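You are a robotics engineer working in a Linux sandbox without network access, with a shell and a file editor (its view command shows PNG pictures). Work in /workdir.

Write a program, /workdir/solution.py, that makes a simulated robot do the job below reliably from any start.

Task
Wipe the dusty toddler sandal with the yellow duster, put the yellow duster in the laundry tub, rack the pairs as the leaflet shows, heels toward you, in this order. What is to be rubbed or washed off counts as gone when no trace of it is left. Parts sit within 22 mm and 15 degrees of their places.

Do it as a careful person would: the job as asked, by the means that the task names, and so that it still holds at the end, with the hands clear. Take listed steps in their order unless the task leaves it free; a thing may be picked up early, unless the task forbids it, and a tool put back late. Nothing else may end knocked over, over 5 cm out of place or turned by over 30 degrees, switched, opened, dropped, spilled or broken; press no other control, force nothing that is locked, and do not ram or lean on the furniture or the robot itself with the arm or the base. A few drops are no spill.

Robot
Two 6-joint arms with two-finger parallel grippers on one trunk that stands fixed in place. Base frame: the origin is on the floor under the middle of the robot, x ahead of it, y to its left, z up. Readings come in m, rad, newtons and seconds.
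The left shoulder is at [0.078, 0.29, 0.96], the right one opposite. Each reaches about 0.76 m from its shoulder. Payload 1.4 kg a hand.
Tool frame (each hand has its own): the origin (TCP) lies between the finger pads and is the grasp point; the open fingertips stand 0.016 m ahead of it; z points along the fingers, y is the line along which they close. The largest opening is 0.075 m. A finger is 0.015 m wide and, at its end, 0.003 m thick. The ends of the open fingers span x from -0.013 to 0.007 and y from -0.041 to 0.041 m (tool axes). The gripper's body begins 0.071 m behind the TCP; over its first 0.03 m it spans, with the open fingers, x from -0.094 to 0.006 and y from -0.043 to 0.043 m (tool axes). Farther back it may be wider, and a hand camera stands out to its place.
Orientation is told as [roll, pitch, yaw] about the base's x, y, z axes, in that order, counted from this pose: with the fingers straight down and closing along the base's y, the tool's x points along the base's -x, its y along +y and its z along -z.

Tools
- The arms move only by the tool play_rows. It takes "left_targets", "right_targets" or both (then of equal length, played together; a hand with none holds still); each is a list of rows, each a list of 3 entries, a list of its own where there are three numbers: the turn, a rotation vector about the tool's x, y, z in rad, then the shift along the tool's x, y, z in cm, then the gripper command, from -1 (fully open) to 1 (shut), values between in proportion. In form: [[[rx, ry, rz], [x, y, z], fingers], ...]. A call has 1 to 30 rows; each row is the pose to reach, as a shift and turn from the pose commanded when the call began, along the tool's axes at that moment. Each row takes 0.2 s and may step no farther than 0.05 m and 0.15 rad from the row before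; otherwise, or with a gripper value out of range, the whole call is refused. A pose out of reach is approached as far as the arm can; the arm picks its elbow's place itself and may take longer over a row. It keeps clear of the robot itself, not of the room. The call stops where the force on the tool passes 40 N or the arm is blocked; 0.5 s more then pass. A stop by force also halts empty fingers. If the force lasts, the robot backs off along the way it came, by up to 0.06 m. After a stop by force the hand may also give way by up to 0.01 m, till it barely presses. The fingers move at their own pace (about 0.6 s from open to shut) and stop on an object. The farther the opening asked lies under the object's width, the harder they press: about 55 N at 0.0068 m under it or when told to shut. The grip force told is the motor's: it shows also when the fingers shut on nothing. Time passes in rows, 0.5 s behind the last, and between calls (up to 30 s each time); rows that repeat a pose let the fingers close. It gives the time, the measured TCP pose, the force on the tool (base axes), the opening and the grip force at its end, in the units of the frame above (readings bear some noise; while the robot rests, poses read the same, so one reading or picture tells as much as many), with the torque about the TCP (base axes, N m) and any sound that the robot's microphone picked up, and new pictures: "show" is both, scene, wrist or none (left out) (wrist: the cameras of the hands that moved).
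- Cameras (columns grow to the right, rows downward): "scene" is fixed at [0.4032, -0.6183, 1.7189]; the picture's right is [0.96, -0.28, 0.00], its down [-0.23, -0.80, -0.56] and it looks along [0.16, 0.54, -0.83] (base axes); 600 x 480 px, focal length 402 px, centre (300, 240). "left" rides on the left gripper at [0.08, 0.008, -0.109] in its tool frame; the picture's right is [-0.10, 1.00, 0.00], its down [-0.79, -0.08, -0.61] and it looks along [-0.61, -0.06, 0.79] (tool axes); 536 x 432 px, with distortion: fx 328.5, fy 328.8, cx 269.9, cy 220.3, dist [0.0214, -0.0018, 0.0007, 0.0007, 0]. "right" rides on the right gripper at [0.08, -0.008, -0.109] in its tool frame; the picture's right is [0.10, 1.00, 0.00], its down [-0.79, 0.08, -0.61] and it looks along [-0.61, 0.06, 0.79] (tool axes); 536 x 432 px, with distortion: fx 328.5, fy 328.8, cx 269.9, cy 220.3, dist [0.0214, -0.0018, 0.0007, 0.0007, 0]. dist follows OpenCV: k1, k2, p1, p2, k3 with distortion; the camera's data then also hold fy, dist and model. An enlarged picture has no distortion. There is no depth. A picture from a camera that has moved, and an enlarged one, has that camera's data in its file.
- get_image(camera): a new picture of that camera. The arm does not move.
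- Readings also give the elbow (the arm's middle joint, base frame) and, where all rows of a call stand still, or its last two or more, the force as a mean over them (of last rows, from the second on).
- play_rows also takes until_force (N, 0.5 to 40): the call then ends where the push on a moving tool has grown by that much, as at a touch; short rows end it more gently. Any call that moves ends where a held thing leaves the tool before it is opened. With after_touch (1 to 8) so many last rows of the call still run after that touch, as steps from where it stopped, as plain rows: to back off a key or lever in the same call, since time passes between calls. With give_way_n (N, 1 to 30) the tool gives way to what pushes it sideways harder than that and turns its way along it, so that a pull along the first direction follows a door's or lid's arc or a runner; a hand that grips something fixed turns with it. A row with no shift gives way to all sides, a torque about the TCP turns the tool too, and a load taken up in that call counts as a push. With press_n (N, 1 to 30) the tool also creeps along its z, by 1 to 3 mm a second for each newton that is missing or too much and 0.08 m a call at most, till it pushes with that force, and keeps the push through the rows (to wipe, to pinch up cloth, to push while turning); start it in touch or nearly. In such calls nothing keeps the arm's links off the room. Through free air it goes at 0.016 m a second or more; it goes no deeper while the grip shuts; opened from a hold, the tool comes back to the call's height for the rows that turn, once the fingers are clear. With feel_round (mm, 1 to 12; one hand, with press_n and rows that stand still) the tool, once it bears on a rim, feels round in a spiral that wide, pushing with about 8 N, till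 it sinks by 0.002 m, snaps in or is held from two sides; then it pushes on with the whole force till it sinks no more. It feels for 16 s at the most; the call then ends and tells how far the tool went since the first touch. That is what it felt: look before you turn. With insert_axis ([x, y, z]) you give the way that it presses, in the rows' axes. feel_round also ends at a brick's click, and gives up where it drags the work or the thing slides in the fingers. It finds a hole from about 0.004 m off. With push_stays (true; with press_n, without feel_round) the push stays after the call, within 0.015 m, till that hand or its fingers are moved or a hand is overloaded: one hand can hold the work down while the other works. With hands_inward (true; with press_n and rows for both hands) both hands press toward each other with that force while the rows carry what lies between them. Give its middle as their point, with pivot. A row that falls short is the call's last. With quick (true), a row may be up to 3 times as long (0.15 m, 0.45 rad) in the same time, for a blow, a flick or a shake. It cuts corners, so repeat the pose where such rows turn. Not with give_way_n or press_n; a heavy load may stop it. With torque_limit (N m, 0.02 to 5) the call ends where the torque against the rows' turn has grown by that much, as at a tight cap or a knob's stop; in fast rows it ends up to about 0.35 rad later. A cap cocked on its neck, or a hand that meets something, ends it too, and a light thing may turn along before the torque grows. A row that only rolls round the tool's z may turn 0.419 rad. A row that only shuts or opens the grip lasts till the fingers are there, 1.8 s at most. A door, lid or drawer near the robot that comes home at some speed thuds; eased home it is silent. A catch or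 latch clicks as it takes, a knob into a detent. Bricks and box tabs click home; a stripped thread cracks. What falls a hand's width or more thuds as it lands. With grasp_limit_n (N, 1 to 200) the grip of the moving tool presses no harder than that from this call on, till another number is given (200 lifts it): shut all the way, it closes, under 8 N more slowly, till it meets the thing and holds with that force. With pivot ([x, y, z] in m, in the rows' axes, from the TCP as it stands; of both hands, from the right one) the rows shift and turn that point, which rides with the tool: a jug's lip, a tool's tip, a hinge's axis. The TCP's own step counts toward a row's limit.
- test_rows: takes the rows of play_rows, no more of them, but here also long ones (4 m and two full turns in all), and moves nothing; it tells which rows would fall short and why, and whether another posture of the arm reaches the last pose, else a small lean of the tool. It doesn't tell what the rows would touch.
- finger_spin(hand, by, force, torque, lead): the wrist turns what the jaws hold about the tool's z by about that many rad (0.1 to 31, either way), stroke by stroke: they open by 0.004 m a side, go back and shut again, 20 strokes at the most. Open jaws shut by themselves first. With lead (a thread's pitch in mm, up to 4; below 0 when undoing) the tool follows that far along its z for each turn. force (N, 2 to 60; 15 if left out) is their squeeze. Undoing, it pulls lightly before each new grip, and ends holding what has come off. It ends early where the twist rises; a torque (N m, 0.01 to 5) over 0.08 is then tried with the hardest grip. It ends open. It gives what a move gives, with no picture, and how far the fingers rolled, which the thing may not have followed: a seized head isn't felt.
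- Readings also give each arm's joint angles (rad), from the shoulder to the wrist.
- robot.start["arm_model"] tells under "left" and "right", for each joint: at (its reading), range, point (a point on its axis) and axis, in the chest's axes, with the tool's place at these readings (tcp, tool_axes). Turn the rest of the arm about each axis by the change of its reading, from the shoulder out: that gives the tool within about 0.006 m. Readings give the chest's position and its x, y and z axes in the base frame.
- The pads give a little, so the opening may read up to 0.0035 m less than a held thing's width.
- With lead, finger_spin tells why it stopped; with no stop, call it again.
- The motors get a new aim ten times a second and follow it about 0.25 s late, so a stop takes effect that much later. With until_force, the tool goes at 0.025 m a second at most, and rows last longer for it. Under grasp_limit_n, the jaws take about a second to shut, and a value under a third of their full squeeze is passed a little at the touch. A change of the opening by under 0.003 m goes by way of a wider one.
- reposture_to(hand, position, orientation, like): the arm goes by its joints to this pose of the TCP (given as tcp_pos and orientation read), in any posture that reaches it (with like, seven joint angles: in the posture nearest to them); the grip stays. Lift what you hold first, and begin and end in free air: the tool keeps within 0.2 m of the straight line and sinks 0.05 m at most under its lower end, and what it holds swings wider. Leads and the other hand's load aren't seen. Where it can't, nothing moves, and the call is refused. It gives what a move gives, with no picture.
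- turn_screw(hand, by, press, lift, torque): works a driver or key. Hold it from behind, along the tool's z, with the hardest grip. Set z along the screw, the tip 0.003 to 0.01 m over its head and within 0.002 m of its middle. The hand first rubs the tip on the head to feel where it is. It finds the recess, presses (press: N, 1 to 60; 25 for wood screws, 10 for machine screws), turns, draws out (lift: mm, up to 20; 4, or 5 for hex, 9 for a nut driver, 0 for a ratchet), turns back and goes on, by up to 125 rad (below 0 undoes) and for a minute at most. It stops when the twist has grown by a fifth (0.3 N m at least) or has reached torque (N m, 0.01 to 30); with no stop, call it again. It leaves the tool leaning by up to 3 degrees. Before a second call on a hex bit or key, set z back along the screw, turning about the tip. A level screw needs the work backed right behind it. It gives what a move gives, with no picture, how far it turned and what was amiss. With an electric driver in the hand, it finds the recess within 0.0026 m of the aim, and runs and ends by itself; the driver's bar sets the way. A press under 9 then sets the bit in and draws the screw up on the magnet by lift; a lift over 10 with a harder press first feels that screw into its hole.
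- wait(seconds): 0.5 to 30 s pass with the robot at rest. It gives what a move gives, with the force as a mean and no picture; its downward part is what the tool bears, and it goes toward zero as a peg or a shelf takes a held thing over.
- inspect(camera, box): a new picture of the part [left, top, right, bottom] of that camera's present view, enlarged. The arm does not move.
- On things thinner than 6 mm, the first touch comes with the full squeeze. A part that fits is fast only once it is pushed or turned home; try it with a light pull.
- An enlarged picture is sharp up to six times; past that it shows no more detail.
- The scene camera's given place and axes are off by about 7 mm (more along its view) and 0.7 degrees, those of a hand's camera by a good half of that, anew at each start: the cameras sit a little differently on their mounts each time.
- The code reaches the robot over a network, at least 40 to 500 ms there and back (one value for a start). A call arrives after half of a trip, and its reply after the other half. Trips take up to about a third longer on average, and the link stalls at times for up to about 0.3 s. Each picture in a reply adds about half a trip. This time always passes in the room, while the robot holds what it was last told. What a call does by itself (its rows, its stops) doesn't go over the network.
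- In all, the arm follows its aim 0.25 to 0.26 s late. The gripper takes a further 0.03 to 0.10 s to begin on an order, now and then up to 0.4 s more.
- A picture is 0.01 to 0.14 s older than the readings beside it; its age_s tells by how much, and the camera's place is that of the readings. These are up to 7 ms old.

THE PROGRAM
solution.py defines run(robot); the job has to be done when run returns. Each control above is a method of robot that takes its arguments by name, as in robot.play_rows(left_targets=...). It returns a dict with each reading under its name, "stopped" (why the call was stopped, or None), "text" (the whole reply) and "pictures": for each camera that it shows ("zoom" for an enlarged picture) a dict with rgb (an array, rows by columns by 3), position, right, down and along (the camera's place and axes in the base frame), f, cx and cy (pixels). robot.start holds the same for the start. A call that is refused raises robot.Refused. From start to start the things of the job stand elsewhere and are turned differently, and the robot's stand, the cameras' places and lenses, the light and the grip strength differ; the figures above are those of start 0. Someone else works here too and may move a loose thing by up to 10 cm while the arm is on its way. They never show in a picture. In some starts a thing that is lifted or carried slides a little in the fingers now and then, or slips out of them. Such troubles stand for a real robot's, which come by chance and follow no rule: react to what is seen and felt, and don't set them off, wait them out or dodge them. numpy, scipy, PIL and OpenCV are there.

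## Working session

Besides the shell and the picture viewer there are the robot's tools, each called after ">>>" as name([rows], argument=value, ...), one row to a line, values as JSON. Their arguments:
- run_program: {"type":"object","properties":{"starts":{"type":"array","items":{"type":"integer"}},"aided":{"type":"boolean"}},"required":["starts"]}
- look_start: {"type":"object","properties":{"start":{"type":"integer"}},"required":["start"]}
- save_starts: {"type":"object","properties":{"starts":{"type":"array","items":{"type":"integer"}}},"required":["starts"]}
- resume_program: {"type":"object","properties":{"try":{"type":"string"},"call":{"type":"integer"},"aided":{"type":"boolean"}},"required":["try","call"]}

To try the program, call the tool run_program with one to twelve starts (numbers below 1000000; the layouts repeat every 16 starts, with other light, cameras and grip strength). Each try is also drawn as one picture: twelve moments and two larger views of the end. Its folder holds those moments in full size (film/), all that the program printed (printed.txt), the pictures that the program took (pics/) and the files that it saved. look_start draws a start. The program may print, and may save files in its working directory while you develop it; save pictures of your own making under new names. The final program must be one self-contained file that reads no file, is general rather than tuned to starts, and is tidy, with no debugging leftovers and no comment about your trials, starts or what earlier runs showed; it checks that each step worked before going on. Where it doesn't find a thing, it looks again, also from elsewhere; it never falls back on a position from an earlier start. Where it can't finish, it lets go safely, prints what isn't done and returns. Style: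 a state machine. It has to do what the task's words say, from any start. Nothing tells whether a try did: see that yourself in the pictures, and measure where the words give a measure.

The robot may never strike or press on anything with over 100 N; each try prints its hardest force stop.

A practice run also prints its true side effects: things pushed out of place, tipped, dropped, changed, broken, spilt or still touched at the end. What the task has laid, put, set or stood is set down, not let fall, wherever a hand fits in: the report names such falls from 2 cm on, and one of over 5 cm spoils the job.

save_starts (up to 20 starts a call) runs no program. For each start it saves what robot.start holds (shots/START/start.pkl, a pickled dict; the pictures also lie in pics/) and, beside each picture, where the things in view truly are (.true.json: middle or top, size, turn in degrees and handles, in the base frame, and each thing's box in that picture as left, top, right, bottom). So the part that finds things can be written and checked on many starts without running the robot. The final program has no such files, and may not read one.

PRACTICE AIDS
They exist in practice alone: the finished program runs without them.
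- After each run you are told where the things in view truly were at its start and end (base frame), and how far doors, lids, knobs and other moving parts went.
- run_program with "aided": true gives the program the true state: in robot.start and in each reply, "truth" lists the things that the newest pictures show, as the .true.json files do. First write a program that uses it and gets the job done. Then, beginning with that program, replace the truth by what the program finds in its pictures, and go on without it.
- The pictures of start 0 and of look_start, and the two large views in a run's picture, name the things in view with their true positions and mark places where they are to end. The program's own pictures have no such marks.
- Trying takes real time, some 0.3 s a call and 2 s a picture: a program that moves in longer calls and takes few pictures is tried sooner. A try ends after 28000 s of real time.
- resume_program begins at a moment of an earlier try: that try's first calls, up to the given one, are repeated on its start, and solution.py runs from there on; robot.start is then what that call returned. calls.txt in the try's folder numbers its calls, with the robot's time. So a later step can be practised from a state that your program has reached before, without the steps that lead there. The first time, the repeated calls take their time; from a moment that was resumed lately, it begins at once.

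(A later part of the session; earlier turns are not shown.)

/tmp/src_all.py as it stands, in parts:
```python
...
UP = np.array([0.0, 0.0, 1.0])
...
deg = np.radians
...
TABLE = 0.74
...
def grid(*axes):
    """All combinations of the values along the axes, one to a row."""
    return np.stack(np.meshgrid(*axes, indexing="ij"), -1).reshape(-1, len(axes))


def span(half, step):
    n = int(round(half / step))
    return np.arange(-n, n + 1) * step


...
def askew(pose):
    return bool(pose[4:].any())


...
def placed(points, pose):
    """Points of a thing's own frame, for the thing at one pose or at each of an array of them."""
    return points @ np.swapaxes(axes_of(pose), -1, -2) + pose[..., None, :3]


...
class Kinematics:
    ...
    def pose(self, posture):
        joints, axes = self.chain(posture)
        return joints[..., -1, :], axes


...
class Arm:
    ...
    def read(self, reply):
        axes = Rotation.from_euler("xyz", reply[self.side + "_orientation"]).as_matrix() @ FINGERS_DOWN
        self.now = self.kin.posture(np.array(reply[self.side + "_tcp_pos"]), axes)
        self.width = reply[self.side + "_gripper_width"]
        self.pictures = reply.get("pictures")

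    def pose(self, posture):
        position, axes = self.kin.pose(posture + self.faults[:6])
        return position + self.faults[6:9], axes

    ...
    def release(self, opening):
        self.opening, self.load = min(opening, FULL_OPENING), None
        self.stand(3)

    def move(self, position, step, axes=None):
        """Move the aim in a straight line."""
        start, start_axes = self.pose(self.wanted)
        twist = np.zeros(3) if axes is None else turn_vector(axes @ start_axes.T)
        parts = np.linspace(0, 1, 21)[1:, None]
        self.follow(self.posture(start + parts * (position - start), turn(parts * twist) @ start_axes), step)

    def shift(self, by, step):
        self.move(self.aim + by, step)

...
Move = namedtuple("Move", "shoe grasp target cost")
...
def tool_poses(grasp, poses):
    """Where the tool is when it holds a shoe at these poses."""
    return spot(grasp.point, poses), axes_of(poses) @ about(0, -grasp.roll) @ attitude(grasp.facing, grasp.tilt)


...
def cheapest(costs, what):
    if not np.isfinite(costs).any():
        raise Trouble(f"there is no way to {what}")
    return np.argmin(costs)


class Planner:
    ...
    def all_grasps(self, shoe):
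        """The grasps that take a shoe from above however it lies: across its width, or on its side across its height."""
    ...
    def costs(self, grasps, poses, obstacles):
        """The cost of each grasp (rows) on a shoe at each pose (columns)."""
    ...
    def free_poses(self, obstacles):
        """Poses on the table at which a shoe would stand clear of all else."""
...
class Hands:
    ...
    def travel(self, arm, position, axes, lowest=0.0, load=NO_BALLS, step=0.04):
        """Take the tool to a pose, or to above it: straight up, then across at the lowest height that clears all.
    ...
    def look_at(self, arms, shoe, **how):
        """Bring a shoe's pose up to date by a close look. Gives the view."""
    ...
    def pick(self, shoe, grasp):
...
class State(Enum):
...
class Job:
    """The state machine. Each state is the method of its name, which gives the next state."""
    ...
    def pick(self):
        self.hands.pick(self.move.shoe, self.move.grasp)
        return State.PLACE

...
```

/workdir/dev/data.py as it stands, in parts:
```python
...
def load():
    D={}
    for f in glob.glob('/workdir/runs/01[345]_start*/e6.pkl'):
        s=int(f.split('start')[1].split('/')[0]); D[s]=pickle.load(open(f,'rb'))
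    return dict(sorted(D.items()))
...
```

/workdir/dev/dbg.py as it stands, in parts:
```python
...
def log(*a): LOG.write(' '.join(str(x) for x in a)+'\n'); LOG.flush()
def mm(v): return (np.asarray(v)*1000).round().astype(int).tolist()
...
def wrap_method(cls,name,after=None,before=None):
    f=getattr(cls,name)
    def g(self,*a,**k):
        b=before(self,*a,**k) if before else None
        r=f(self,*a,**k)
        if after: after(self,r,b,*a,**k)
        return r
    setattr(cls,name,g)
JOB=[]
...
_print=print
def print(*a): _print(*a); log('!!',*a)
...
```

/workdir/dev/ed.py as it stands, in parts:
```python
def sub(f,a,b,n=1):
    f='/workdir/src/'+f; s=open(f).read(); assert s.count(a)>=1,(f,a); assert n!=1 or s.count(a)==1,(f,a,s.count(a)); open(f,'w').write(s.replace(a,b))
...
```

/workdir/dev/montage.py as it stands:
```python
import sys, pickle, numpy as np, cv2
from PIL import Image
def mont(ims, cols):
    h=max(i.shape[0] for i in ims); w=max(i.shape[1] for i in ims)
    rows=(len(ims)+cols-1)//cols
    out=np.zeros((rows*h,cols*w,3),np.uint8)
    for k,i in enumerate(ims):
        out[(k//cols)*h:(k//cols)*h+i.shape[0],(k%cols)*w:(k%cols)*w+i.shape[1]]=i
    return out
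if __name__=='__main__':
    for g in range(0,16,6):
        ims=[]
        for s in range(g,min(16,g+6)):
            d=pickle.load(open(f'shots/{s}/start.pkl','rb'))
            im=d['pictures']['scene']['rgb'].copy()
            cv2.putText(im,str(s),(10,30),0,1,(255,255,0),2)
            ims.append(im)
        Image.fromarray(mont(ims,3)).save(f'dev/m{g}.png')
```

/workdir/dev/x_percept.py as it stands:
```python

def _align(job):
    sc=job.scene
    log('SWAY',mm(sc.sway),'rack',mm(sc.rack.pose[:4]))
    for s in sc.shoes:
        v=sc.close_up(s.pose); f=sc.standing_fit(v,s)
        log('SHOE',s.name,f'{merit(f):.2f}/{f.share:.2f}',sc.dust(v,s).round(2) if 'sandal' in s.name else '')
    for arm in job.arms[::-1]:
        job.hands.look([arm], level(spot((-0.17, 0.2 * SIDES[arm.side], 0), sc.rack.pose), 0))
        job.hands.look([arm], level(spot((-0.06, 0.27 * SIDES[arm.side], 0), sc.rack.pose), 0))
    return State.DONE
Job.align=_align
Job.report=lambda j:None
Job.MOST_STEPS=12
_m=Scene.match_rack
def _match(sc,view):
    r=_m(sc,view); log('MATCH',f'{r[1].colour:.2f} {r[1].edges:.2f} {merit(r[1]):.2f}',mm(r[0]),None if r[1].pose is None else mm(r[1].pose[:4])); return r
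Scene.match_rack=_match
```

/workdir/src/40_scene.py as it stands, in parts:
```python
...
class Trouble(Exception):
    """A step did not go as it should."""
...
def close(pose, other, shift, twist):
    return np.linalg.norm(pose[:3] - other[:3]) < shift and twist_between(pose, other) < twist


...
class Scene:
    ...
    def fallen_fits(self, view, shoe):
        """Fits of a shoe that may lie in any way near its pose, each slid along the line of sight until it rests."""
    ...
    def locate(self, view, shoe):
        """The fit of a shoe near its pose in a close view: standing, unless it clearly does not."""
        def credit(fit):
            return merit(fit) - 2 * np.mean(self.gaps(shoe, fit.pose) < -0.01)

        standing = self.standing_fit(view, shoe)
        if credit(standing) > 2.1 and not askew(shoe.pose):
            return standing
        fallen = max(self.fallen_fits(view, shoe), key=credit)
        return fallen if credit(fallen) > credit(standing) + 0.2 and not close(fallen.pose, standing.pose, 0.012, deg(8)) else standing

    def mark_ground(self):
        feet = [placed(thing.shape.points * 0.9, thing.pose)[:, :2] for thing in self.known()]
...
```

```bash
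cd /workdir; cat src/80_job.py; cat dev/dbg.py dev/x_drop.py dev/x_skipduster.py dev/build.sh
```

```text
# ---------------------------------------------------------------- the job

# The looks that tell a pair apart: the slope of each (degrees), and the lead that settles it by then.
FEET_LOOKS = ((100, 0.07), (80, 0.07), (110, 0.0))


class State(Enum):
    SURVEY = auto()
    CHOOSE = auto()
    SEARCH = auto()
    LOOK_AROUND = auto()
    ALIGN = auto()
    TELL_FEET = auto()
    EXAMINE = auto()
    FETCH_DUSTER = auto()
    CHECK_DUST = auto()
    WIPE = auto()
    HAND_OVER = auto()
    STOW_DUSTER = auto()
    APPROACH = auto()
    PICK = auto()
    PLACE = auto()
    RECOVER = auto()
    GIVE_UP = auto()
    DONE = auto()


class Job:
    """The state machine. Each state is the method of its name, which gives the next state."""

    MOST_STEPS = 500
    MOST_SETBACKS = 35
    MOST_REPEATS = 7
    MOST_WIPES = 10

    def __init__(self, robot):
        self.robot = robot
        self.scene = Scene(robot)
        self.arms = [Arm(robot, side) for side in SIDES]
        self.planner = Planner(self.scene, self.arms)
        self.hands = Hands(self.scene, self.planner, self.arms)
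        self.unaligned = list(self.arms)
        self.move, self.dusty = None, None
        self.wipes, self.clean_looks = 0, 0
        self.stowed, self.reviewed = False, False

    def run(self):
        state, steps, setbacks = State.RECOVER, 0, []
        while state is not State.DONE:
            steps += 1
            repeats = max(map(setbacks.count, setbacks), default=0)
            if steps > self.MOST_STEPS or len(setbacks) > self.MOST_SETBACKS or repeats > self.MOST_REPEATS:
                state = State.GIVE_UP
            try:
                state = getattr(self, state.name.lower())()
            except (Trouble, self.robot.Refused) as trouble:
                setbacks.append(f"{state.name}: {trouble}")
                print(setbacks[-1])
                state = State.RECOVER
        self.report()

    def report(self):
        undone = ["the sandal is not wiped clean"] * (not self.clean) + ["the duster is not in the tub"] * (not self.stowed)
        undone += [f"the {shoe.name} is not at its place" for shoe in self.scene.shoes if not self.scene.near_goal(shoe)]
        print("Not done: " + "; ".join(undone) if undone else "Done.")

    @property
    def clean(self):
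        return self.clean_looks >= 2

    @property
    def wiped(self):
        return self.clean or self.wipes >= self.MOST_WIPES

    @property
    def duster_arm(self):
        return next((arm for arm in self.arms if arm.holds is self.scene.duster), None)

    @property
    def free_arms(self):
        return [arm for arm in self.arms if not arm.holds]

    def lacking(self):
        """The things that the next step needs and whose places are not known."""
        scene = self.scene
        if self.duster_arm:
            needed = [scene.tub if self.wiped else scene.sandal]
        else:
            needed = [scene.rack, scene.tub, *scene.shoes] + [scene.duster] * (not self.stowed)
        return [thing for thing in needed if thing.pose is None]

    def recover(self):
        for arm in self.arms:
            if arm.load:
                arm.grip(arm.load)
                arm.load.held = bool(arm.holds)
            if arm.holds:
                arm.shift(max(TABLE + 0.17 - arm.aim[2], 0) * UP, 0.02)
            else:
                arm.opening, arm.load = max(arm.opening, NARROW_OPENING), None
                self.hands.park(arm)
        return State.SURVEY

    def survey(self):
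        scene = self.scene
        scene.survey(self.hands.cover())
        self.note_duster()
        return State.CHOOSE

    def note_duster(self):
        scene = self.scene
        if self.duster_arm:
            scene.forget_duster()
        elif self.wiped and scene.duster.pose is not None and scene.tub.pose is not None:
            self.stowed = scene.duster_in_tub(0.06 if self.stowed else 0.01)

    def choose(self):
        scene = self.scene
        if self.move and self.move.shoe.held:
            self.move = self.planner.set_down(self.move.shoe, self.move.grasp)
            return State.PLACE
        if self.lacking():
            return State.SEARCH
        scene.mark_ground()
        if self.unaligned:
            return State.ALIGN
        if self.duster_arm:
            return State.STOW_DUSTER if self.wiped or askew(scene.sandal.pose) else State.CHECK_DUST
        if not all(shoe.told for shoe in scene.shoes):
            return State.TELL_FEET
        if any(shoe.doubtful for shoe in scene.shoes):
            return State.EXAMINE
        if fallen := [shoe for shoe in scene.shoes if askew(shoe.pose)]:
            self.move = self.planner.move_aside(max(fallen, key=lambda shoe: shoe.solid[..., 2].mean()))
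            return State.APPROACH
        if not self.stowed:
            return State.FETCH_DUSTER
        for shoe in scene.shoes:
            shoe.passed = scene.racked(shoe)
            if not shoe.passed:
                shoe.reseated += scene.near_goal(shoe)
                self.move, self.reviewed = self.planner.next_move(shoe), False
                return State.APPROACH
        if not self.reviewed:
            for shoe in scene.shoes:
                shoe.doubtful = self.reviewed = True
            return State.EXAMINE
        for arm in self.arms:
            self.hands.park(arm)
        return State.DONE

    def search(self):
        """Take the arms out of the scene camera's way and search its view."""
        if not all(arm.parked for arm in self.free_arms):
            for arm in self.free_arms:
                self.hands.park(arm)
            self.survey()
        if self.scene.views and all(shoe.misses < 2 for shoe in self.scene.missing()):
            self.scene.search()
        return State.LOOK_AROUND if self.lacking() else State.CHOOSE

    def look_around(self):
        """Search with the hands' cameras, from one side to the other of what the arms can reach."""
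        scene = self.scene
        for side, ahead in grid(span(0.45, 0.18 / 2)[::2], [0.5, 0.67]):
            arms = [arm for arm in self.free_arms if abs(side - arm.kin.base[1]) < 0.45]
            if not arms:
                continue
            view = self.hands.look(arms, level([ahead, side, TABLE + 0.03], 0))[0]
            if scene.rack.pose is None:
                scene.find_rack(view)
            if scene.rack.pose is not None:
                scene.find_shoes([view])
                if scene.tub.pose is None:
                    scene.find_tub([view])
                if scene.duster.pose is None:
                    scene.find_duster([view])
                    self.note_duster()
            if not self.lacking():
                return State.CHOOSE
        raise Trouble("not to be found: " + ", ".join(thing.name for thing in self.lacking()))

    def align(self):
        """Learn where a hand truly is by a look at the shoes before the rack, and see where the rack ends."""
        arm, rack = self.unaligned[-1], self.scene.rack
        self.hands.look([arm], level(spot((-0.17, 0.2 * SIDES[arm.side], 0), rack.pose), 0))
        self.scene.count_slats(self.hands.look([arm], level(spot((-0.06, 0.27 * SIDES[arm.side], 0), rack.pose), 0))[0])
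        self.unaligned.remove(arm)
        return State.CHOOSE

    def nearest(self, shoes):
        active = min(self.free_arms, key=lambda arm: arm.parked)
        return min(shoes, key=lambda shoe: np.linalg.norm(shoe.pose[:3] - active.position))

    def tell_feet(self):
        """Tell left shoes from right ones by how they curve, seen from above, and the dusty sandal from its mate."""
        scene = self.scene
        while untold := [shoe for shoe in scene.shoes if not shoe.told]:
            shoe = min(untold, key=lambda shoe: (len(shoe.curves), -shoe.pose[1]))
            slope, clear = FEET_LOOKS[min(len(shoe.curves), len(FEET_LOOKS) - 1)]
            view = self.hands.look_at(self.free_arms, shoe, slope=deg(slope), keen=4)
            shoe.curves.append(scene.leftness(view, shoe))
            shoe.dust = np.nansum(scene.dust(view, shoe))
            left, right = scene.pair(shoe)
            lead = sum(left.curves) - sum(right.curves)
            if len(left.curves) == len(right.curves) and abs(lead) >= clear:
                left.told = right.told = True
                if shoe.kind is KINDS["sandal"] and not self.wiped:
                    scene.sandal = left if (left.dust > right.dust) == (lead > 0) else right
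                if lead < 0:
                    left.pose, right.pose = right.pose, left.pose
        return State.SURVEY

    def examine(self):
        """Look at the doubtful shoes from nearby, the nearest first."""
        while doubtful := [shoe for shoe in self.scene.shoes if shoe.doubtful]:
            self.hands.look_at(self.free_arms, self.nearest(doubtful))
        return State.SURVEY

    def fetch_duster(self):
        arm = self.hands.pinch_duster()
        self.hands.stand_by(arm, self.scene.sandal.pose[:3])
        return State.SURVEY

    def check_dust(self):
        """See where the sandal stands now and what dust is left. It is clean once two looks in a row show none."""
        scene, sandal = self.scene, self.scene.sandal
        self.hands.stand_by(self.duster_arm, sandal.pose[:3])
        scene.cover = self.hands.cover()
        view = scene.close_up(sandal.pose)
        fit = scene.standing_fit(view, sandal)
        sandal.put(fit.pose if merit(fit) > 1.5 else None)
        if sandal.pose is None:
            return State.SURVEY
        dust = scene.dust(view, sandal)
        log('   dust', dust, merit(fit), fit.share, truth_of(self.robot, sandal, sandal.pose))
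        self.dusty = ~(dust < 0.035)
        self.clean_looks = 0 if self.dusty.any() else self.clean_looks + 1
        return State.SURVEY if self.wiped else State.WIPE

    def wipe(self):
        holder, sandal = self.duster_arm, self.scene.sandal
        arm, axes = self.planner.wiping_pose([holder, self.hands.other(holder)], sandal)
        if arm is not holder:
            return State.HAND_OVER
        rear, front = self.dusty | ~self.dusty.any()
        self.wipes += 1
        self.hands.wipe(arm, axes, sandal, -0.062 if rear else -0.045, -0.026 if front else -0.04)
        return State.CHECK_DUST

    def hand_over(self):
        giver = self.duster_arm
        self.hands.hand_over(giver)
        self.hands.park(giver)
        return State.SURVEY

    def stow_duster(self):
        scene = self.scene
        points = placed(grid(span(0.03, 0.01), span(0.03, 0.01), np.arange(0.025, 0.11, 0.015)), scene.tub.pose)
        extra = 400 * ((points - scene.tub.pose[:3])[:, :2] ** 2).sum(1) + 12 * (points[:, 2] - TABLE)
        arm, position, axes = self.planner.fingertip_pose(self.arms, points, extra, scene.obstacles(), "reach into the tub")
        if arm is not self.duster_arm:
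            return State.HAND_OVER
        self.hands.lay_duster(arm, position, axes, scene.tub)
        self.hands.park(arm)
        return State.SURVEY

    def approach(self):
        shoe, grasp = self.move.shoe, self.move.grasp
        before = shoe.pose
        self.hands.look_at([grasp.arm], shoe, slope=deg(115 if grasp.facing else 65))
        return State.SURVEY if apart(shoe.pose, before) > 0.012 else State.PICK

    def pick(self):
        self.hands.pick(self.move.shoe, self.move.grasp)
        return State.PLACE

    def place(self):
        self.hands.place(*self.move[:3])
        return State.EXAMINE

    def give_up(self):
        """Set down what the hands hold and take them away, as far as that can be done."""
        for arm in self.arms:
            with suppress(Trouble, self.robot.Refused):
                if self.move and arm.holds is self.move.shoe:
                    self.hands.place(*self.planner.set_down(self.move.shoe, self.move.grasp)[:3])
            with suppress(Trouble, self.robot.Refused):
                if arm.holds:
                    self.hands.let_go(arm)
                self.hands.park(arm)
        return State.DONE


def run(robot):
    Job(robot).run()


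# ======== development only
import pickle, time, traceback
np.set_printoptions(precision=4, suppress=True, linewidth=200)
LOG=open('log.txt','w')
def log(*a): LOG.write(' '.join(str(x) for x in a)+'\n'); LOG.flush()
def mm(v): return (np.asarray(v)*1000).round().astype(int).tolist()
class Rec:
    def __init__(s,robot): s.r=robot; s.start=robot.start; s.Refused=robot.Refused; s.n=0; s.calls=[]; s.truth=robot.start.get('truth'); s.t=0
    def __getattr__(s,name):
        def f(**k):
            r=getattr(s.r,name)(**k); s.n+=1; s.t=r.get('time_s',s.t)
            s.calls.append((s.n,name,{a:b for a,b in k.items() if 'targets' not in a},{a:b for a,b in r.items() if a not in('pictures',)}))
            if r.get('truth'): s.truth=r['truth']
            if r.get('stopped'): log('   STOP',s.n,r['stopped'])
            snd=[l for l in r.get('text','').split('\n') if 'sound' in l or 'heard' in l]
            if snd: log('   SOUND',s.n,snd)
            return r
        return f
def kname(shoe): return shoe.name.split()[1]
def tpose(t): return np.array([t['centre'][0],t['centre'][1],t['centre'][2]-t['size'][2]/2,np.radians(t["yaw"]+90),0,0])
def truth_of(R,shoe,p):
    T=[t for t in (R.truth or []) if kname(shoe) in t['name'] and 'centre' in t and 'size' in t]
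    if not T: return '-'
    t=min(T,key=lambda t:np.linalg.norm(np.array(t['centre'][:2])-p[:2])); q=tpose(t)
    return f"true{mm(q[:3])} {np.degrees(wrap(q[3])):.0f} tilt{t['tilt']} d{mm(p[:2]-q[:2])} {np.degrees(wrap(p[3]-q[3])):.0f}"
SNAP=[]
def snap(job,tag):
    SNAP.append(dict(n=job.robot.n,tag=tag,poses={t.name:None if t.pose is None else t.pose.copy() for t in [job.scene.rack,job.scene.tub,job.scene.duster,job.scene.leaflet]+job.scene.shoes},
        arms={a.side:dict(faults=a.faults.copy(),doubt=a.doubt.copy(),mount=a.mount,wanted=a.wanted.copy(),ordered=a.ordered.copy(),opening=a.opening) for a in job.arms},ground=job.scene.ground,sway=getattr(job.scene,'sway',None),
        flags={k:v for k,v in job.__dict__.items() if isinstance(v,(int,bool,float))}))
def wrap_method(cls,name,after=None,before=None):
    f=getattr(cls,name)
    def g(self,*a,**k):
        b=before(self,*a,**k) if before else None
        r=f(self,*a,**k)
        if after: after(self,r,b,*a,**k)
        return r
    setattr(cls,name,g)
JOB=[]
for st in State:
    if hasattr(Job,st.name.lower()):
        def before(job,st=st):
            m=job.move; extra=''
            if st.name=='APPROACH': extra=f"{m.shoe.name} {m.grasp.arm.side} tilt{np.degrees(m.grasp.tilt):.0f} st{m.grasp.point[0]} roll{np.degrees(m.grasp.roll):.0f} f{m.grasp.facing:.0f} -> {mm(m.target[:3])} {np.degrees(m.target[3]):.0f} cost{m.cost:.2f}"
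            log(f"{job.robot.n} t{job.robot.t:.0f} {st.name}",extra); snap(job,st.name)
        wrap_method(Job,st.name.lower(),before=before)
def after_sight(sc,r,b,arm,subject=None,**k):
    fits=r[1]
    log(f"   sight#{sc.robot.n} {arm.side} q{mm(arm.faults[[0,3,4,5]])} w{mm(arm.faults[6:9])} inn{mm(arm.inn)}",' '.join(f"{t.name[0]}{t.name.split()[-1][:2]}:{merit(f):.1f}/{f.share:.1f}" for t,f in fits.items()))
    if subject: log(f"     {subject.name} moved{mm(fits[subject].pose[:2]-b[:2])} {np.degrees(wrap(fits[subject].pose[3]-b[3])):.0f} {np.degrees(fits[subject].pose[4:]).round() if askew(fits[subject].pose) else str()}",truth_of(sc.robot,subject,fits[subject].pose))
def before_sight(sc,arm,subject=None,**k):
    snap(JOB[0],('sight',arm.side,subject.name if subject else None)); return subject.pose.copy() if subject else None
wrap_method(Scene,'sight',after_sight,before_sight)
wrap_method(Arm,'learn',lambda a,r,b,sway,sp:setattr(a,'inn',sway))
def after_survey(sc,r,b,cover):
    lost=[f"{t.name} {merit(f):.1f}/{f.share:.1f}->{merit(t.last_fit):.1f}/{t.last_fit.share:.1f} {1000*apart(f.pose,t.last_fit.pose):.0f}" for t,d,f in b if t.doubtful and not d]
    if lost: log('   doubt',lost)
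wrap_method(Scene,'survey',after_survey,lambda sc,cover:[(t,t.doubtful,t.last_fit) for t in sc.known()])
def after_search(sc,r,b):
    for s in b: log('   found',s.name,None if s.pose is None else truth_of(sc.robot,s,s.pose))
wrap_method(Scene,'search',after_search,lambda sc:sc.missing())
def after_left(sc,r,b,view,shoe):
    e=unplaced(view.eye,shoe.pose); log(f"     leftness {shoe.name} y{shoe.pose[1]:.2f} {100*r:.1f} side{e[1]*1000:.0f} el{np.degrees(np.arctan2(e[2],-e[0])):.0f}",sc.dust(view,shoe) if 'sandal' in shoe.name else '')
wrap_method(Scene,'leftness',after_left)
wrap_method(Job,'tell_feet',lambda j,r,b:log('   TOLD',[(l.pose[1]>r.pose[1])==(kname(l)=='sandal') for l,r in zip(j.scene.shoes[::2],j.scene.shoes[1::2]) if l.pose is not None and r.pose is not None],j.scene.sandal and j.scene.sandal.name))
def cheat(job,*a):
    if CHEAT:
        for l,r in zip(job.scene.shoes[::2],job.scene.shoes[1::2]):
            if (l.pose[1]>r.pose[1])!=(kname(l)=='sandal'): (l.pose,l.doubtful),(r.pose,r.doubtful)=(r.pose,r.doubtful),(l.pose,l.doubtful); l.last_fit=r.last_fit=None
def before_choose(job):
    if not job.lacking() and not hasattr(job,'cheated'): job.cheated=True; cheat(job)
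wrap_method(Job,'choose',before=before_choose)
wrap_method(Arm,'settle',lambda a,r,b,p,*k,**kk:VERBOSE and log(f"   settle {a.side} {mm(b)}->{mm(a.position-p)} calls..{a.robot.n}"),lambda a,p,*k,**kk:a.position-p)
wrap_method(Arm,'grip',lambda a,r,b,o:log(f"   grip#{a.robot.n} {a.side} {o.name} w{a.width:.4f} at{mm(a.position)}"))
wrap_method(Arm,'release',lambda a,r,b,o:log(f"   release#{a.robot.n} {a.side} w{b[0]:.4f} at{mm(b[1])} moved{mm(a.position-b[1])}"),lambda a,o:(a.width,a.position))
wrap_method(Hands,'touch_down',lambda h,r,b,a,z,*k:log(f"   touch {1000*(a.position[2]-z):.0f} free{1000*r:.0f} lag{mm(a.position-a.aim)} calls..{a.robot.n}"))
CHEAT=False; VERBOSE=True
_print=print
def print(*a): _print(*a); log('!!',*a)
def run(robot):
    R=Rec(robot); t0=time.time(); c0=time.process_time()
    try:
        job=Job(R); JOB.append(job); setup(job); job.run()
    except Exception: _print(traceback.format_exc()[-900:]); log(traceback.format_exc())
    finally:
        log(f'end calls {R.n} sim {R.t:.0f} real {time.time()-t0:.0f} cpu {time.process_time()-c0:.0f} rss {__import__("resource").getrusage(0).ru_maxrss//1024}'); pickle.dump((R.calls,SNAP),open('rec.pkl','wb'))
def setup(job): pass

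# deliberate drops during carries (practice only)
RNG=np.random.default_rng(int(time.time()*1000)%100000); ARMED=[False]; DROPS={}
_travel=Hands.travel
def travel(self,arm,position,axes,lowest=0.0,load=NO_BALLS,step=0.04):
    if len(load) and not DROPS.get(arm.load.name) and RNG.random()<0.75:
        _follow=arm.follow
        def follow(postures,step=0.04):
            if len(postures)!=41: return _follow(postures,step)
            k=RNG.integers(4,38); _play=arm.play
            def play(orders,**o):
                (start,sa),(positions,axes)=arm.kin.pose(arm.ordered),arm.kin.pose(orders)
                turns,shifts=turn_vector(sa.T@axes),100*(positions-start)@sa
                op=float(np.clip(1-2*(arm.width+.014)/FULL_OPENING,-1,1))
                rows=[[b.tolist(),s.tolist(),1.0 if i<len(turns)-2 else op] for i,(b,s) in enumerate(zip(turns,shifts))]
                r=arm.robot.play_rows(**{arm.side+'_targets':rows}); arm.read(r); arm.ordered=orders[-1] if not r['stopped'] else arm.now
            arm.play=play
            try: _follow(postures[:k+3],step)
            finally: del arm.play
            DROPS[arm.load.name]=True; log('   DROP',arm.robot.n,arm.load.name,mm(arm.position))
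            arm.opening=min(arm.width+.005,.075); arm.shift(.03*UP,.015); name=arm.load.name; arm.load.held=False; arm.load=None
            raise Trouble('test drop '+name)
        arm.follow=follow
        try: return _travel(self,arm,position,axes,lowest,load,step)
        finally: del arm.follow
    return _travel(self,arm,position,axes,lowest,load,step)
Hands.travel=travel
Job.MOST_SETBACKS=22
_la=Job.look_around
def look_around(job):
    try: return _la(job)
    except Trouble as t: print(t); return State.DONE
Job.look_around=look_around
def print(*a):
    log('!!',*a)
    if 'test drop' not in str(a): _print(*a)
def tilts(sc,r,b,cover):
    T=[(t['name'],t['tilt'],mm(t['centre'])) for t in sc.robot.truth or [] if t.get('tilt',0)>3 and 'toddler' in t['name']]
    if T: log('   TILT',T)
wrap_method(Scene,'survey',tilts)
def setup(job):
    job.clean_looks=2; job.stowed=True
    job.note_duster=lambda: None
#!/bin/bash
# build.sh            -> clean program;  build.sh dbg [extra.py] -> with logging
cd /workdir; cat src/*.py > solution.py
if [ "$1" = dbg ]; then cat dev/dbg.py >> solution.py; shift; for f in "$@"; do cat $f >> solution.py; done; fi
python3 -m py_compile solution.py && wc -l solution.py
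```

```bash
cd /workdir; cat dev/ed.py; python3 - <<'E'
exec(open('dev/ed.py').read())
sub('40_scene.py','''        fallen = max(self.fallen_fits(view, shoe), key=credit)
        return fallen if credit(fallen) > credit(standing) + 0.2 and not close(fallen.pose, standing.pose, 0.012, deg(8)) else standing
''','''        fallen = max(self.fallen_fits(view, shoe), key=credit)
        clear = fallen.share > 0.65 and credit(fallen) > max(1.6, credit(standing) + 0.2)
        return fallen if clear and not close(fallen.pose, standing.pose, 0.012, deg(8)) else standing
''')
sub('80_job.py','''        self.wipes, self.clean_looks = 0, 0
''','''        self.wipes, self.clean_looks, self.dust_seen = 0, 0, False
''')
sub('80_job.py','''        return self.clean_looks >= 2
''','''        return self.clean_looks >= (2 if self.dust_seen else 4)
''')
sub('80_job.py','''        self.dusty = ~(dust < 0.035)
''','''        self.dusty, self.dust_seen = ~(dust < 0.035), self.dust_seen or (dust > 0.15).any()
''')
sub('80_job.py','grid(span(0.45, 0.18 / 2)[::2], [0.5, 0.67])','grid(np.linspace(-0.45, 0.45, 6), [0.5, 0.67])')
E
cat dev/t_fallen3.py; sed -i 's/job.clean_looks=2/job.clean_looks=4/' dev/x_drop.py dev/x_skipduster.py dev/x_feet.py dev/x_percept.py; cat dev/x_skipduster.py; python3 dev/t_fallen3.py | tail -50
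```

```text
def sub(f,a,b,n=1):
    f='/workdir/src/'+f; s=open(f).read(); assert s.count(a)>=1,(f,a); assert n!=1 or s.count(a)==1,(f,a,s.count(a)); open(f,'w').write(s.replace(a,b))
def between(f,a,b,new):
    f='/workdir/src/'+f; s=open(f).read(); i=s.index(a); j=s.index(b,i+1) if b else len(s); open(f,'w').write(s[:i]+new+s[j:])
import sys; sys.path.insert(0,'/workdir/dev')
from util import *
D=pickle.load(open('/tmp/fall0.pkl','rb'))+pickle.load(open('/tmp/fall1.pkl','rb'))
def right(r,T): return abs(r['tilt']-T['tilt'])<(7 if T['tilt']<45 else 20) and (T['tilt']>60 or abs((np.degrees(r['pose'][3])-T['yaw']-90+180)%360-180)<15)
S={'merit':lambda r:r['colour']+2*r['edges']-2*r['sunk']}
for e0 in (.35,.45):
  for L in (.6,.8):
    S[f'ev{e0},{L}']=lambda r,e0=e0,L=L:r['colour']*min(1.3,r['share']*r['area']/.008/r['scale']**2)+2*(r['edges']-e0)*r['length']/L/r['scale']-2*r['sunk']
S['mix']=lambda r:r['colour']+2*r['edges']-2*r['sunk']+.5*r['share']+.5*r['length']/r['scale']
for k,f in S.items():
    lead=[];ctl=[]
    for d in D:
        rows=d['rows']; b=max([r for r in rows[1:] if not r['st']],key=f,default=None)
        if b is None: continue
        if d['T']['tilt']>3: lead.append(f"{f(b)-f(rows[0]):.2f}{'' if right(b,d['T']) else '!' if any(right(r,d['T']) for r in rows[1:]) else '?'}")
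        else: ctl.append(f(b)-f(rows[0]))
    print(k,' '.join(lead),'\n    controls',len(ctl),np.sort(ctl)[-6:].round(2))
print([(d['run'][-2:],d['n'],d['name'].split()[1][:3],d['T']['tilt']) for d in D if d['T']['tilt']>3])
def setup(job):
    job.clean_looks=4; job.stowed=True
    job.note_duster=lambda: None
merit 0.93 1.22 0.66 0.64 0.91 1.78 0.29 0.26 0.42 0.70 0.28 0.58 0.69 0.68 0.74 0.79 0.63 0.56 0.70? 0.90 0.53 
    controls 47 [-0.21 -0.18 -0.18 -0.02 -0.01  0.34]
ev0.35,0.6 1.33 1.59 0.57 0.62 1.29 1.74 0.30! 0.25! 0.34! 0.98 0.63 0.90 0.86 1.04 1.36 1.36 0.88 0.70 0.77? 1.07 0.57 
    controls 47 [-0.06 -0.02 -0.02 -0.    0.04  0.41]
ev0.35,0.8 1.14 1.37 0.46 0.52 1.29 1.49 0.25! 0.22! 0.27! 0.84 0.54 0.70 0.75 0.87 1.19 1.20 0.77 0.58 0.71? 0.89 0.46 
    controls 47 [-0.05 -0.03 -0.02  0.01  0.03  0.43]
ev0.45,0.6 1.31 1.58 0.56 0.61 1.25 1.72 0.26! 0.26! 0.29! 0.96 0.61 0.86 0.85 1.01 1.31 1.31 0.87 0.71 0.73? 1.03 0.54 
    controls 47 [-0.08 -0.07 -0.05 -0.    0.03  0.43]
ev0.45,0.8 1.13 1.37 0.45 0.52 1.26 1.48 0.23! 0.22! 0.23 0.83 0.52 0.68 0.74 0.85 1.15 1.16 0.76 0.58 0.68? 0.86 0.44 
    controls 47 [-0.07 -0.07 -0.04  0.01  0.03  0.45]
mix 0.96 1.23 0.67 0.68 0.99 1.80 0.14! 0.06! 0.31 0.72 0.31 0.63 0.70 0.70 0.82 0.87 0.65 0.56 0.82? 0.91 0.64 
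    controls 47 [-0.16 -0.13 -0.13 -0.01 -0.01  0.15]
[('27', 118, 'san', 18), ('27', 122, 'san', 18), ('35', 141, 'sli', 94), ('35', 162, 'sli', 94), ('38', 145, 'san', 30), ('38', 214, 'san', 9), ('40', 365, 'clo', 165), ('40', 384, 'clo', 164), ('40', 408, 'clo', 165), ('45', 120, 'san', 17), ('34', 57, 'clo', 17), ('34', 137, 'san', 16), ('34', 180, 'san', 17), ('37', 58, 'clo', 23), ('39', 56, 'clo', 33), ('39', 64, 'clo', 33), ('41', 70, 'clo', 24), ('41', 95, 'tra', 15), ('41', 158, 'tra', 4), ('41', 325, 'tra', 31), ('46', 95, 'clo', 81)]
```

```bash
cd /workdir; cat > dev/t_fallen5.py <<'E'
import sys; sys.path.insert(0,'/workdir/dev')
from util import *
D=pickle.load(open('/tmp/fall0.pkl','rb'))+pickle.load(open('/tmp/fall1.pkl','rb'))
f=lambda r:r['colour']+2*r['edges']-2*r['sunk']
for d in D:
    rows=d['rows']; b=max([r for r in rows[1:] if not r['st']],key=f,default=None)
    if b is not None and (d['T']['tilt']>3 or f(b)>f(rows[0])): print(d['run'][-2:],d['n'],d['name'],d['T']['tilt'],'fallen %.2f share %.2f standing %.2f'%(f(b),b['share'],f(rows[0])))
E
python3 dev/t_fallen5.py
```

```text
27 118 left sandal 18 fallen 2.40 share 1.00 standing 1.47
27 122 left sandal 18 fallen 2.44 share 1.00 standing 1.22
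35 141 right slip-on 94 fallen 1.50 share 1.00 standing 0.84
35 162 right slip-on 94 fallen 1.54 share 0.88 standing 0.90
38 145 left sandal 30 fallen 1.65 share 0.94 standing 0.74
38 214 right sandal 9 fallen 2.16 share 1.00 standing 0.39
40 365 right clog 165 fallen 2.26 share 0.99 standing 1.97
40 384 right clog 164 fallen 2.43 share 1.00 standing 2.17
40 408 right clog 165 fallen 2.46 share 1.00 standing 2.04
45 120 left sandal 17 fallen 2.15 share 1.00 standing 1.45
34 57 left clog 17 fallen 2.55 share 0.99 standing 2.27
34 137 left sandal 16 fallen 2.22 share 1.00 standing 1.64
34 180 right sandal 17 fallen 2.43 share 1.00 standing 1.74
37 58 left clog 23 fallen 2.36 share 0.96 standing 1.68
39 56 left clog 33 fallen 2.50 share 1.00 standing 1.76
39 64 left clog 33 fallen 2.53 share 1.00 standing 1.74
41 70 left clog 24 fallen 2.35 share 1.00 standing 1.72
41 95 right trainer 15 fallen 2.43 share 1.00 standing 1.86
41 158 right trainer 4 fallen 1.23 share 0.99 standing 0.53
41 325 left trainer 31 fallen 1.87 share 0.88 standing 0.97
46 95 right clog 81 fallen 2.41 share 0.94 standing 1.88
26 128 left clog 0 fallen 1.65 share 0.52 standing 1.31
```

```bash
cd /workdir; python3 - <<'E'
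exec(open('dev/ed.py').read())
sub('40_scene.py','credit(fallen) > max(1.6, credit(standing) + 0.2)','credit(fallen) > credit(standing) + 0.2')
E
cat > dev/x_tumble.py <<'E'

# deliberately tumble shoes, then let the job set them right (practice only)
RNG=np.random.default_rng(int(time.time()*1000)%100000); TODO=[]; LEFT=[None]
def tumble(job,shoe):
    pl=job.planner; sc=job.scene
    obstacles=sc.obstacles(shoe); grasps=pl.all_grasps(shoe)
    take=pl.costs(grasps,shoe.pose[None],obstacles)[:,0]; ch=np.argsort(take)[:60]; grasps=[grasps[i] for i in ch]
    poses=pl.free_poses(obstacles)
    for want in ([135,115,95,75] if RNG.random()<.5 else [95,75]):
        stops=np.vstack([poses+[0,0,0,0,0,deg(s*want)] for s in (1,-1)]); 
        for lift in (.01,.03,.05,.07):
            stops[:,2]+=TABLE+lift-placed(shoe.shape.points,stops)[...,2].min(1)
            c=take[ch,None]+pl.costs(grasps,stops,obstacles)+RNG.random((len(grasps),len(stops)))*.5
            if np.isfinite(c).any(): break
        if np.isfinite(c).any(): break
    g,s=np.unravel_index(cheapest(c,'tumble'),c.shape); grasp,target=grasps[g],stops[s]; arm=grasp.arm
    job.hands.look_at([arm],shoe,slope=deg(115 if grasp.facing else 65))
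    job.hands.pick(shoe,grasp); job.move=Move(shoe,grasp,target,0)
    position,axes=tool_poses(grasp,target); outline=(placed(shoe.shape.points[::2],target)-position)@axes
    job.hands.travel(arm,position,axes,position[2]+.03,np.c_[outline,np.zeros(len(outline))],.03); arm.move(position,.015,axes)
    arm.release(.075); shoe.held=False; arm.shift(-.04*axes[:,2],.015); arm.shift(.08*UP,.02)
    log('   TUMBLE',job.robot.n,shoe.name,want,lift,mm(target[:3]))
    raise Trouble('test drop '+shoe.name)
_choose=Job.choose
def choose(job):
    st=_choose(job)
    if st is State.APPROACH and not any(askew(s.pose) for s in job.scene.shoes):
        if not TODO: return State.DONE
        shoe=TODO.pop(); LEFT[0]=len(JOB[0].robot.calls); tumble(job,shoe)
    if LEFT[0] and len(job.robot.calls)-LEFT[0]>260: log('!! too long'); return State.DONE
    return st
Job.choose=choose
_la=Job.look_around
def look_around(job):
    try: return _la(job)
    except Trouble as t: print(t); return State.DONE
Job.look_around=look_around
def print(*a):
    log('!!',*a)
    if 'test drop' not in str(a) and 'Not done' not in str(a): _print(*a)
def tilts(sc,r,b,cover):
    T=[(t['name'],t['tilt'],mm(t['centre'])) for t in sc.robot.truth or [] if t.get('tilt',0)>3 and 'toddler' in t['name']]
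    if T: log('   TILT',T)
wrap_method(Scene,'survey',tilts)
def setup(job):
    job.clean_looks=4; job.stowed=True
    job.note_duster=lambda: None
    for s in job.scene.shoes: s.told=True; s.curves=[0.]
    TODO.extend(job.scene.shoes[2*k+RNG.integers(2)] for k in RNG.permutation(4))
    _fs=job.scene.find_shoes
    def fs(v):
        r=_fs(v)
        for s in job.scene.shoes: s.told=True; s.curves=[0.]
        return r
    job.scene.find_shoes=fs
    for s in job.scene.shoes: s.curves=[]
E
dev/build.sh dbg dev/x_tumble.py
```

```text
2071 solution.py
```

>>> run_program(starts=[0,1,2,3,4,5], aided=true)

```text
start 0: the program ran to its end; ended at 415 s after 164 calls; force stops 0; side effects: none; picture: runs/032_start0/film.png
truly, at the start (base frame, m): yellow duster middle [0.732, 0.449, 0.751]; dusty toddler sandal middle [0.521, 0.126, 0.763], turned -97.0 degrees; tub top [0.771, -0.413, 0.744], turned -70.0 degrees; toddler clog middle [0.52, 0.223, 0.765], turned -83.0 degrees; toddler clog middle [0.504, 0.455, 0.765], turned -33.0 degrees; toddler sandal middle [0.528, -0.106, 0.763], turned 67.0 degrees; toddler trainer middle [0.533, -0.252, 0.775], turned -93.0 degrees; toddler trainer middle [0.537, 0.326, 0.775], turned -94.0 degrees; toddler slip-on middle [0.544, -0.433, 0.767], turned 56.0 degrees; toddler slip-on middle [0.539, 0.028, 0.767], turned -101.0 degrees
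truly, at the end (base frame, m): yellow duster middle [0.732, 0.449, 0.751]; dusty toddler sandal middle [0.521, 0.126, 0.763], turned -97.0 degrees; tub top [0.771, -0.413, 0.744], turned -70.0 degrees; toddler clog middle [0.51, -0.042, 0.765], turned -165.0 degrees; toddler clog middle [0.471, 0.464, 0.765], turned -38.0 degrees; toddler sandal middle [0.545, -0.144, 0.763], turned -56.0 degrees; toddler trainer middle [0.533, -0.252, 0.775], turned -93.0 degrees; toddler trainer middle [0.61, 0.34, 0.775], turned -6.0 degrees; toddler slip-on middle [0.544, -0.433, 0.767], turned 56.0 degrees; toddler slip-on middle [0.585, 0.018, 0.767], turned -167.0 degrees; toddler shoe rack middle [0.722, 0.05, 0.771], turned -90.0 degrees; leaflet middle [0.96, 0.022, 0.873], turned -85.0 degrees

start 1: the program ran to its end; ended at 452 s after 161 calls; force stops 0; side effects: none; picture: runs/032_start1/film.png
truly, at the start (base frame, m): yellow duster middle [0.732, 0.449, 0.751]; dusty toddler sandal middle [0.529, 0.118, 0.763], turned -88.0 degrees; tub top [0.75, -0.403, 0.744], turned -61.0 degrees; toddler clog middle [0.549, 0.209, 0.765], turned -90.0 degrees; toddler clog middle [0.545, 0.459, 0.765], turned 58.0 degrees; toddler sandal middle [0.531, -0.112, 0.763], turned -94.0 degrees; toddler trainer middle [0.527, -0.207, 0.775], turned -99.0 degrees; toddler trainer middle [0.542, 0.339, 0.775], turned -99.0 degrees; toddler slip-on middle [0.467, -0.333, 0.767], turned 44.0 degrees; toddler slip-on middle [0.515, -0.019, 0.767], turned -92.0 degrees
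truly, at the end (base frame, m): yellow duster middle [0.732, 0.449, 0.751]; dusty toddler sandal middle [0.508, 0.06, 0.763], turned -97.0 degrees; tub top [0.75, -0.403, 0.744], turned -61.0 degrees; toddler clog middle [0.533, 0.236, 0.765], turned -165.0 degrees; toddler clog middle [0.545, 0.459, 0.765], turned 58.0 degrees; toddler sandal middle [0.517, -0.1, 0.763], turned -106.0 degrees; toddler trainer middle [0.561, -0.233, 0.775], turned -26.0 degrees; toddler trainer middle [0.542, 0.339, 0.775], turned -99.0 degrees; toddler slip-on middle [0.546, -0.356, 0.767], turned -135.0 degrees; toddler slip-on middle [0.515, -0.019, 0.767], turned -92.0 degrees; laundry tub middle [0.75, -0.403, 0.762], turned -61.0 degrees; toddler shoe rack middle [0.721, 0.05, 0.771], turned -90.0 degrees

start 2: the program ran to its end; ended at 229 s after 80 calls; force stops 0; side effects: none; picture: runs/032_start2/film.png
truly, at the start (base frame, m): yellow duster middle [0.732, 0.449, 0.751]; dusty toddler sandal middle [0.525, 0.122, 0.763], turned -79.0 degrees; tub top [0.784, -0.41, 0.744], turned -99.0 degrees; toddler clog middle [0.524, 0.219, 0.765], turned -89.0 degrees; toddler clog middle [0.528, 0.456, 0.765], turned 26.0 degrees; toddler sandal middle [0.543, -0.097, 0.763], turned -86.0 degrees; toddler trainer middle [0.533, -0.205, 0.775], turned -77.0 degrees; toddler trainer middle [0.534, 0.301, 0.775], turned -100.0 degrees; toddler slip-on middle [0.511, -0.378, 0.767], turned -68.0 degrees; toddler slip-on middle [0.522, -0.001, 0.767], turned 78.0 degrees
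truly, at the end (base frame, m): yellow duster middle [0.732, 0.449, 0.751]; dusty toddler sandal middle [0.525, 0.122, 0.763], turned -79.0 degrees; tub top [0.784, -0.41, 0.744], turned -99.0 degrees; toddler clog middle [0.507, -0.321, 0.772], turned -72.0 degrees; toddler clog middle [0.528, 0.456, 0.765], turned 26.0 degrees; toddler sandal middle [0.543, -0.097, 0.763], turned -86.0 degrees; toddler trainer middle [0.533, -0.205, 0.775], turned -77.0 degrees; toddler trainer middle [0.534, 0.301, 0.775], turned -100.0 degrees; toddler slip-on middle [0.511, -0.378, 0.767], turned -68.0 degrees; toddler slip-on middle [0.522, -0.001, 0.767], turned 78.0 degrees
CHOOSE: there is no way to move the right clog
CHOOSE: there is no way to move the right clog
CHOOSE: there is no way to move the right clog
CHOOSE: there is no way to move the right clog
CHOOSE: there is no way to move the right clog
CHOOSE: there is no way to move the right clog
CHOOSE: there is no way to move the right clog
CHOOSE: there is no way to move the right clog

start 3: the program ran to its end; ended at 338 s after 128 calls; force stops 0; side effects: none; picture: runs/032_start3/film.png
truly, at the start (base frame, m): yellow duster middle [0.732, 0.449, 0.751]; dusty toddler sandal middle [0.522, 0.124, 0.763], turned -88.0 degrees; tub top [0.761, -0.412, 0.744], turned -91.0 degrees; toddler clog middle [0.518, 0.228, 0.765], turned -92.0 degrees; toddler clog middle [0.5, 0.522, 0.765], turned -100.0 degrees; toddler sandal middle [0.497, -0.127, 0.763], turned -87.0 degrees; toddler trainer middle [0.529, -0.225, 0.775], turned -88.0 degrees; toddler trainer middle [0.522, 0.332, 0.775], turned -118.0 degrees; toddler slip-on middle [0.584, -0.383, 0.767], turned 151.0 degrees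; toddler slip-on middle [0.517, 0.028, 0.767], turned -100.0 degrees
truly, at the end (base frame, m): yellow duster middle [0.732, 0.449, 0.751]; dusty toddler sandal middle [0.522, 0.124, 0.763], turned -88.0 degrees; tub top [0.761, -0.412, 0.744], turned -91.0 degrees; toddler clog middle [0.518, 0.228, 0.765], turned -92.0 degrees; toddler clog middle [0.59, 0.434, 0.765], turned -18.0 degrees; toddler sandal middle [0.497, -0.127, 0.763], turned -87.0 degrees; toddler trainer middle [0.529, -0.225, 0.775], turned -88.0 degrees; toddler trainer middle [0.474, 0.396, 0.775], turned -56.0 degrees; toddler slip-on middle [0.589, -0.355, 0.767], turned 46.0 degrees; toddler slip-on middle [0.517, 0.028, 0.767], turned -100.0 degrees; toddler shoe rack middle [0.721, 0.05, 0.771], turned -90.0 degrees
CHOOSE: the fingers did not get round the left sandal

start 4: the program ran to its end; ended at 574 s after 204 calls; force stops 0; side effects: none; picture: runs/032_start4/film.png
truly, at the start (base frame, m): yellow duster middle [0.732, 0.449, 0.751]; dusty toddler sandal middle [0.521, 0.136, 0.763], turned -90.0 degrees; tub top [0.776, -0.411, 0.744], turned -93.0 degrees; toddler clog middle [0.538, 0.223, 0.765], turned -83.0 degrees; toddler clog middle [0.473, 0.469, 0.765], turned 18.0 degrees; toddler sandal middle [0.542, -0.143, 0.763], turned -85.0 degrees; toddler trainer middle [0.559, -0.306, 0.775], turned -89.0 degrees; toddler trainer middle [0.522, 0.322, 0.775], turned -74.0 degrees; toddler slip-on middle [0.569, -0.457, 0.767], turned -117.0 degrees; toddler slip-on middle [0.533, 0.006, 0.767], turned -63.0 degrees
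truly, at the end (base frame, m): yellow duster middle [0.732, 0.449, 0.751]; dusty toddler sandal middle [0.521, 0.136, 0.763], turned -90.0 degrees; tub top [0.776, -0.411, 0.744], turned -93.0 degrees; toddler clog middle [0.538, 0.223, 0.765], turned -83.0 degrees; toddler clog middle [0.576, 0.407, 0.765], turned 108.0 degrees; toddler sandal middle [0.492, -0.214, 0.763], turned -117.0 degrees; toddler trainer middle [0.559, -0.306, 0.775], turned -89.0 degrees; toddler trainer middle [0.535, -0.08, 0.775], turned -143.0 degrees; toddler slip-on middle [0.569, -0.457, 0.767], turned -117.0 degrees; toddler slip-on middle [0.496, 0.334, 0.767], turned -108.0 degrees; toddler shoe rack middle [0.721, 0.05, 0.771], turned -90.0 degrees
EXAMINE: the right sandal is not where it was

start 5: the program ran to its end; ended at 326 s after 129 calls; force stops 0; side effects: none; picture: runs/032_start5/film.png
truly, at the start (base frame, m): yellow duster middle [0.732, 0.449, 0.751]; dusty toddler sandal middle [0.515, 0.106, 0.763], turned -81.0 degrees; tub top [0.677, -0.401, 0.744], turned -83.0 degrees; toddler clog middle [0.522, 0.211, 0.765], turned -84.0 degrees; toddler clog middle [0.519, 0.477, 0.765], turned -112.0 degrees; toddler sandal middle [0.501, -0.087, 0.763], turned 74.0 degrees; toddler trainer middle [0.532, -0.221, 0.775], turned -88.0 degrees; toddler trainer middle [0.529, 0.35, 0.775], turned -76.0 degrees; toddler slip-on middle [0.501, -0.393, 0.767], turned -7.0 degrees; toddler slip-on middle [0.546, 0.007, 0.767], turned -86.0 degrees
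truly, at the end (base frame, m): yellow duster middle [0.732, 0.449, 0.751]; dusty toddler sandal middle [0.497, 0.116, 0.763], turned -86.0 degrees; tub top [0.677, -0.401, 0.744], turned -83.0 degrees; toddler clog middle [0.504, 0.191, 0.765], turned -50.0 degrees; toddler clog middle [0.519, 0.477, 0.765], turned -112.0 degrees; toddler sandal middle [0.501, -0.088, 0.763], turned 74.0 degrees; toddler trainer middle [0.532, -0.221, 0.775], turned -88.0 degrees; toddler trainer middle [0.541, 0.325, 0.775], turned -57.0 degrees; toddler slip-on middle [0.501, -0.393, 0.767], turned -7.0 degrees; toddler slip-on middle [0.537, -0.006, 0.767], turned -60.0 degrees; toddler shoe rack middle [0.721, 0.05, 0.771], turned -90.0 degrees
CHOOSE: the fingers did not get round the left sandal
```

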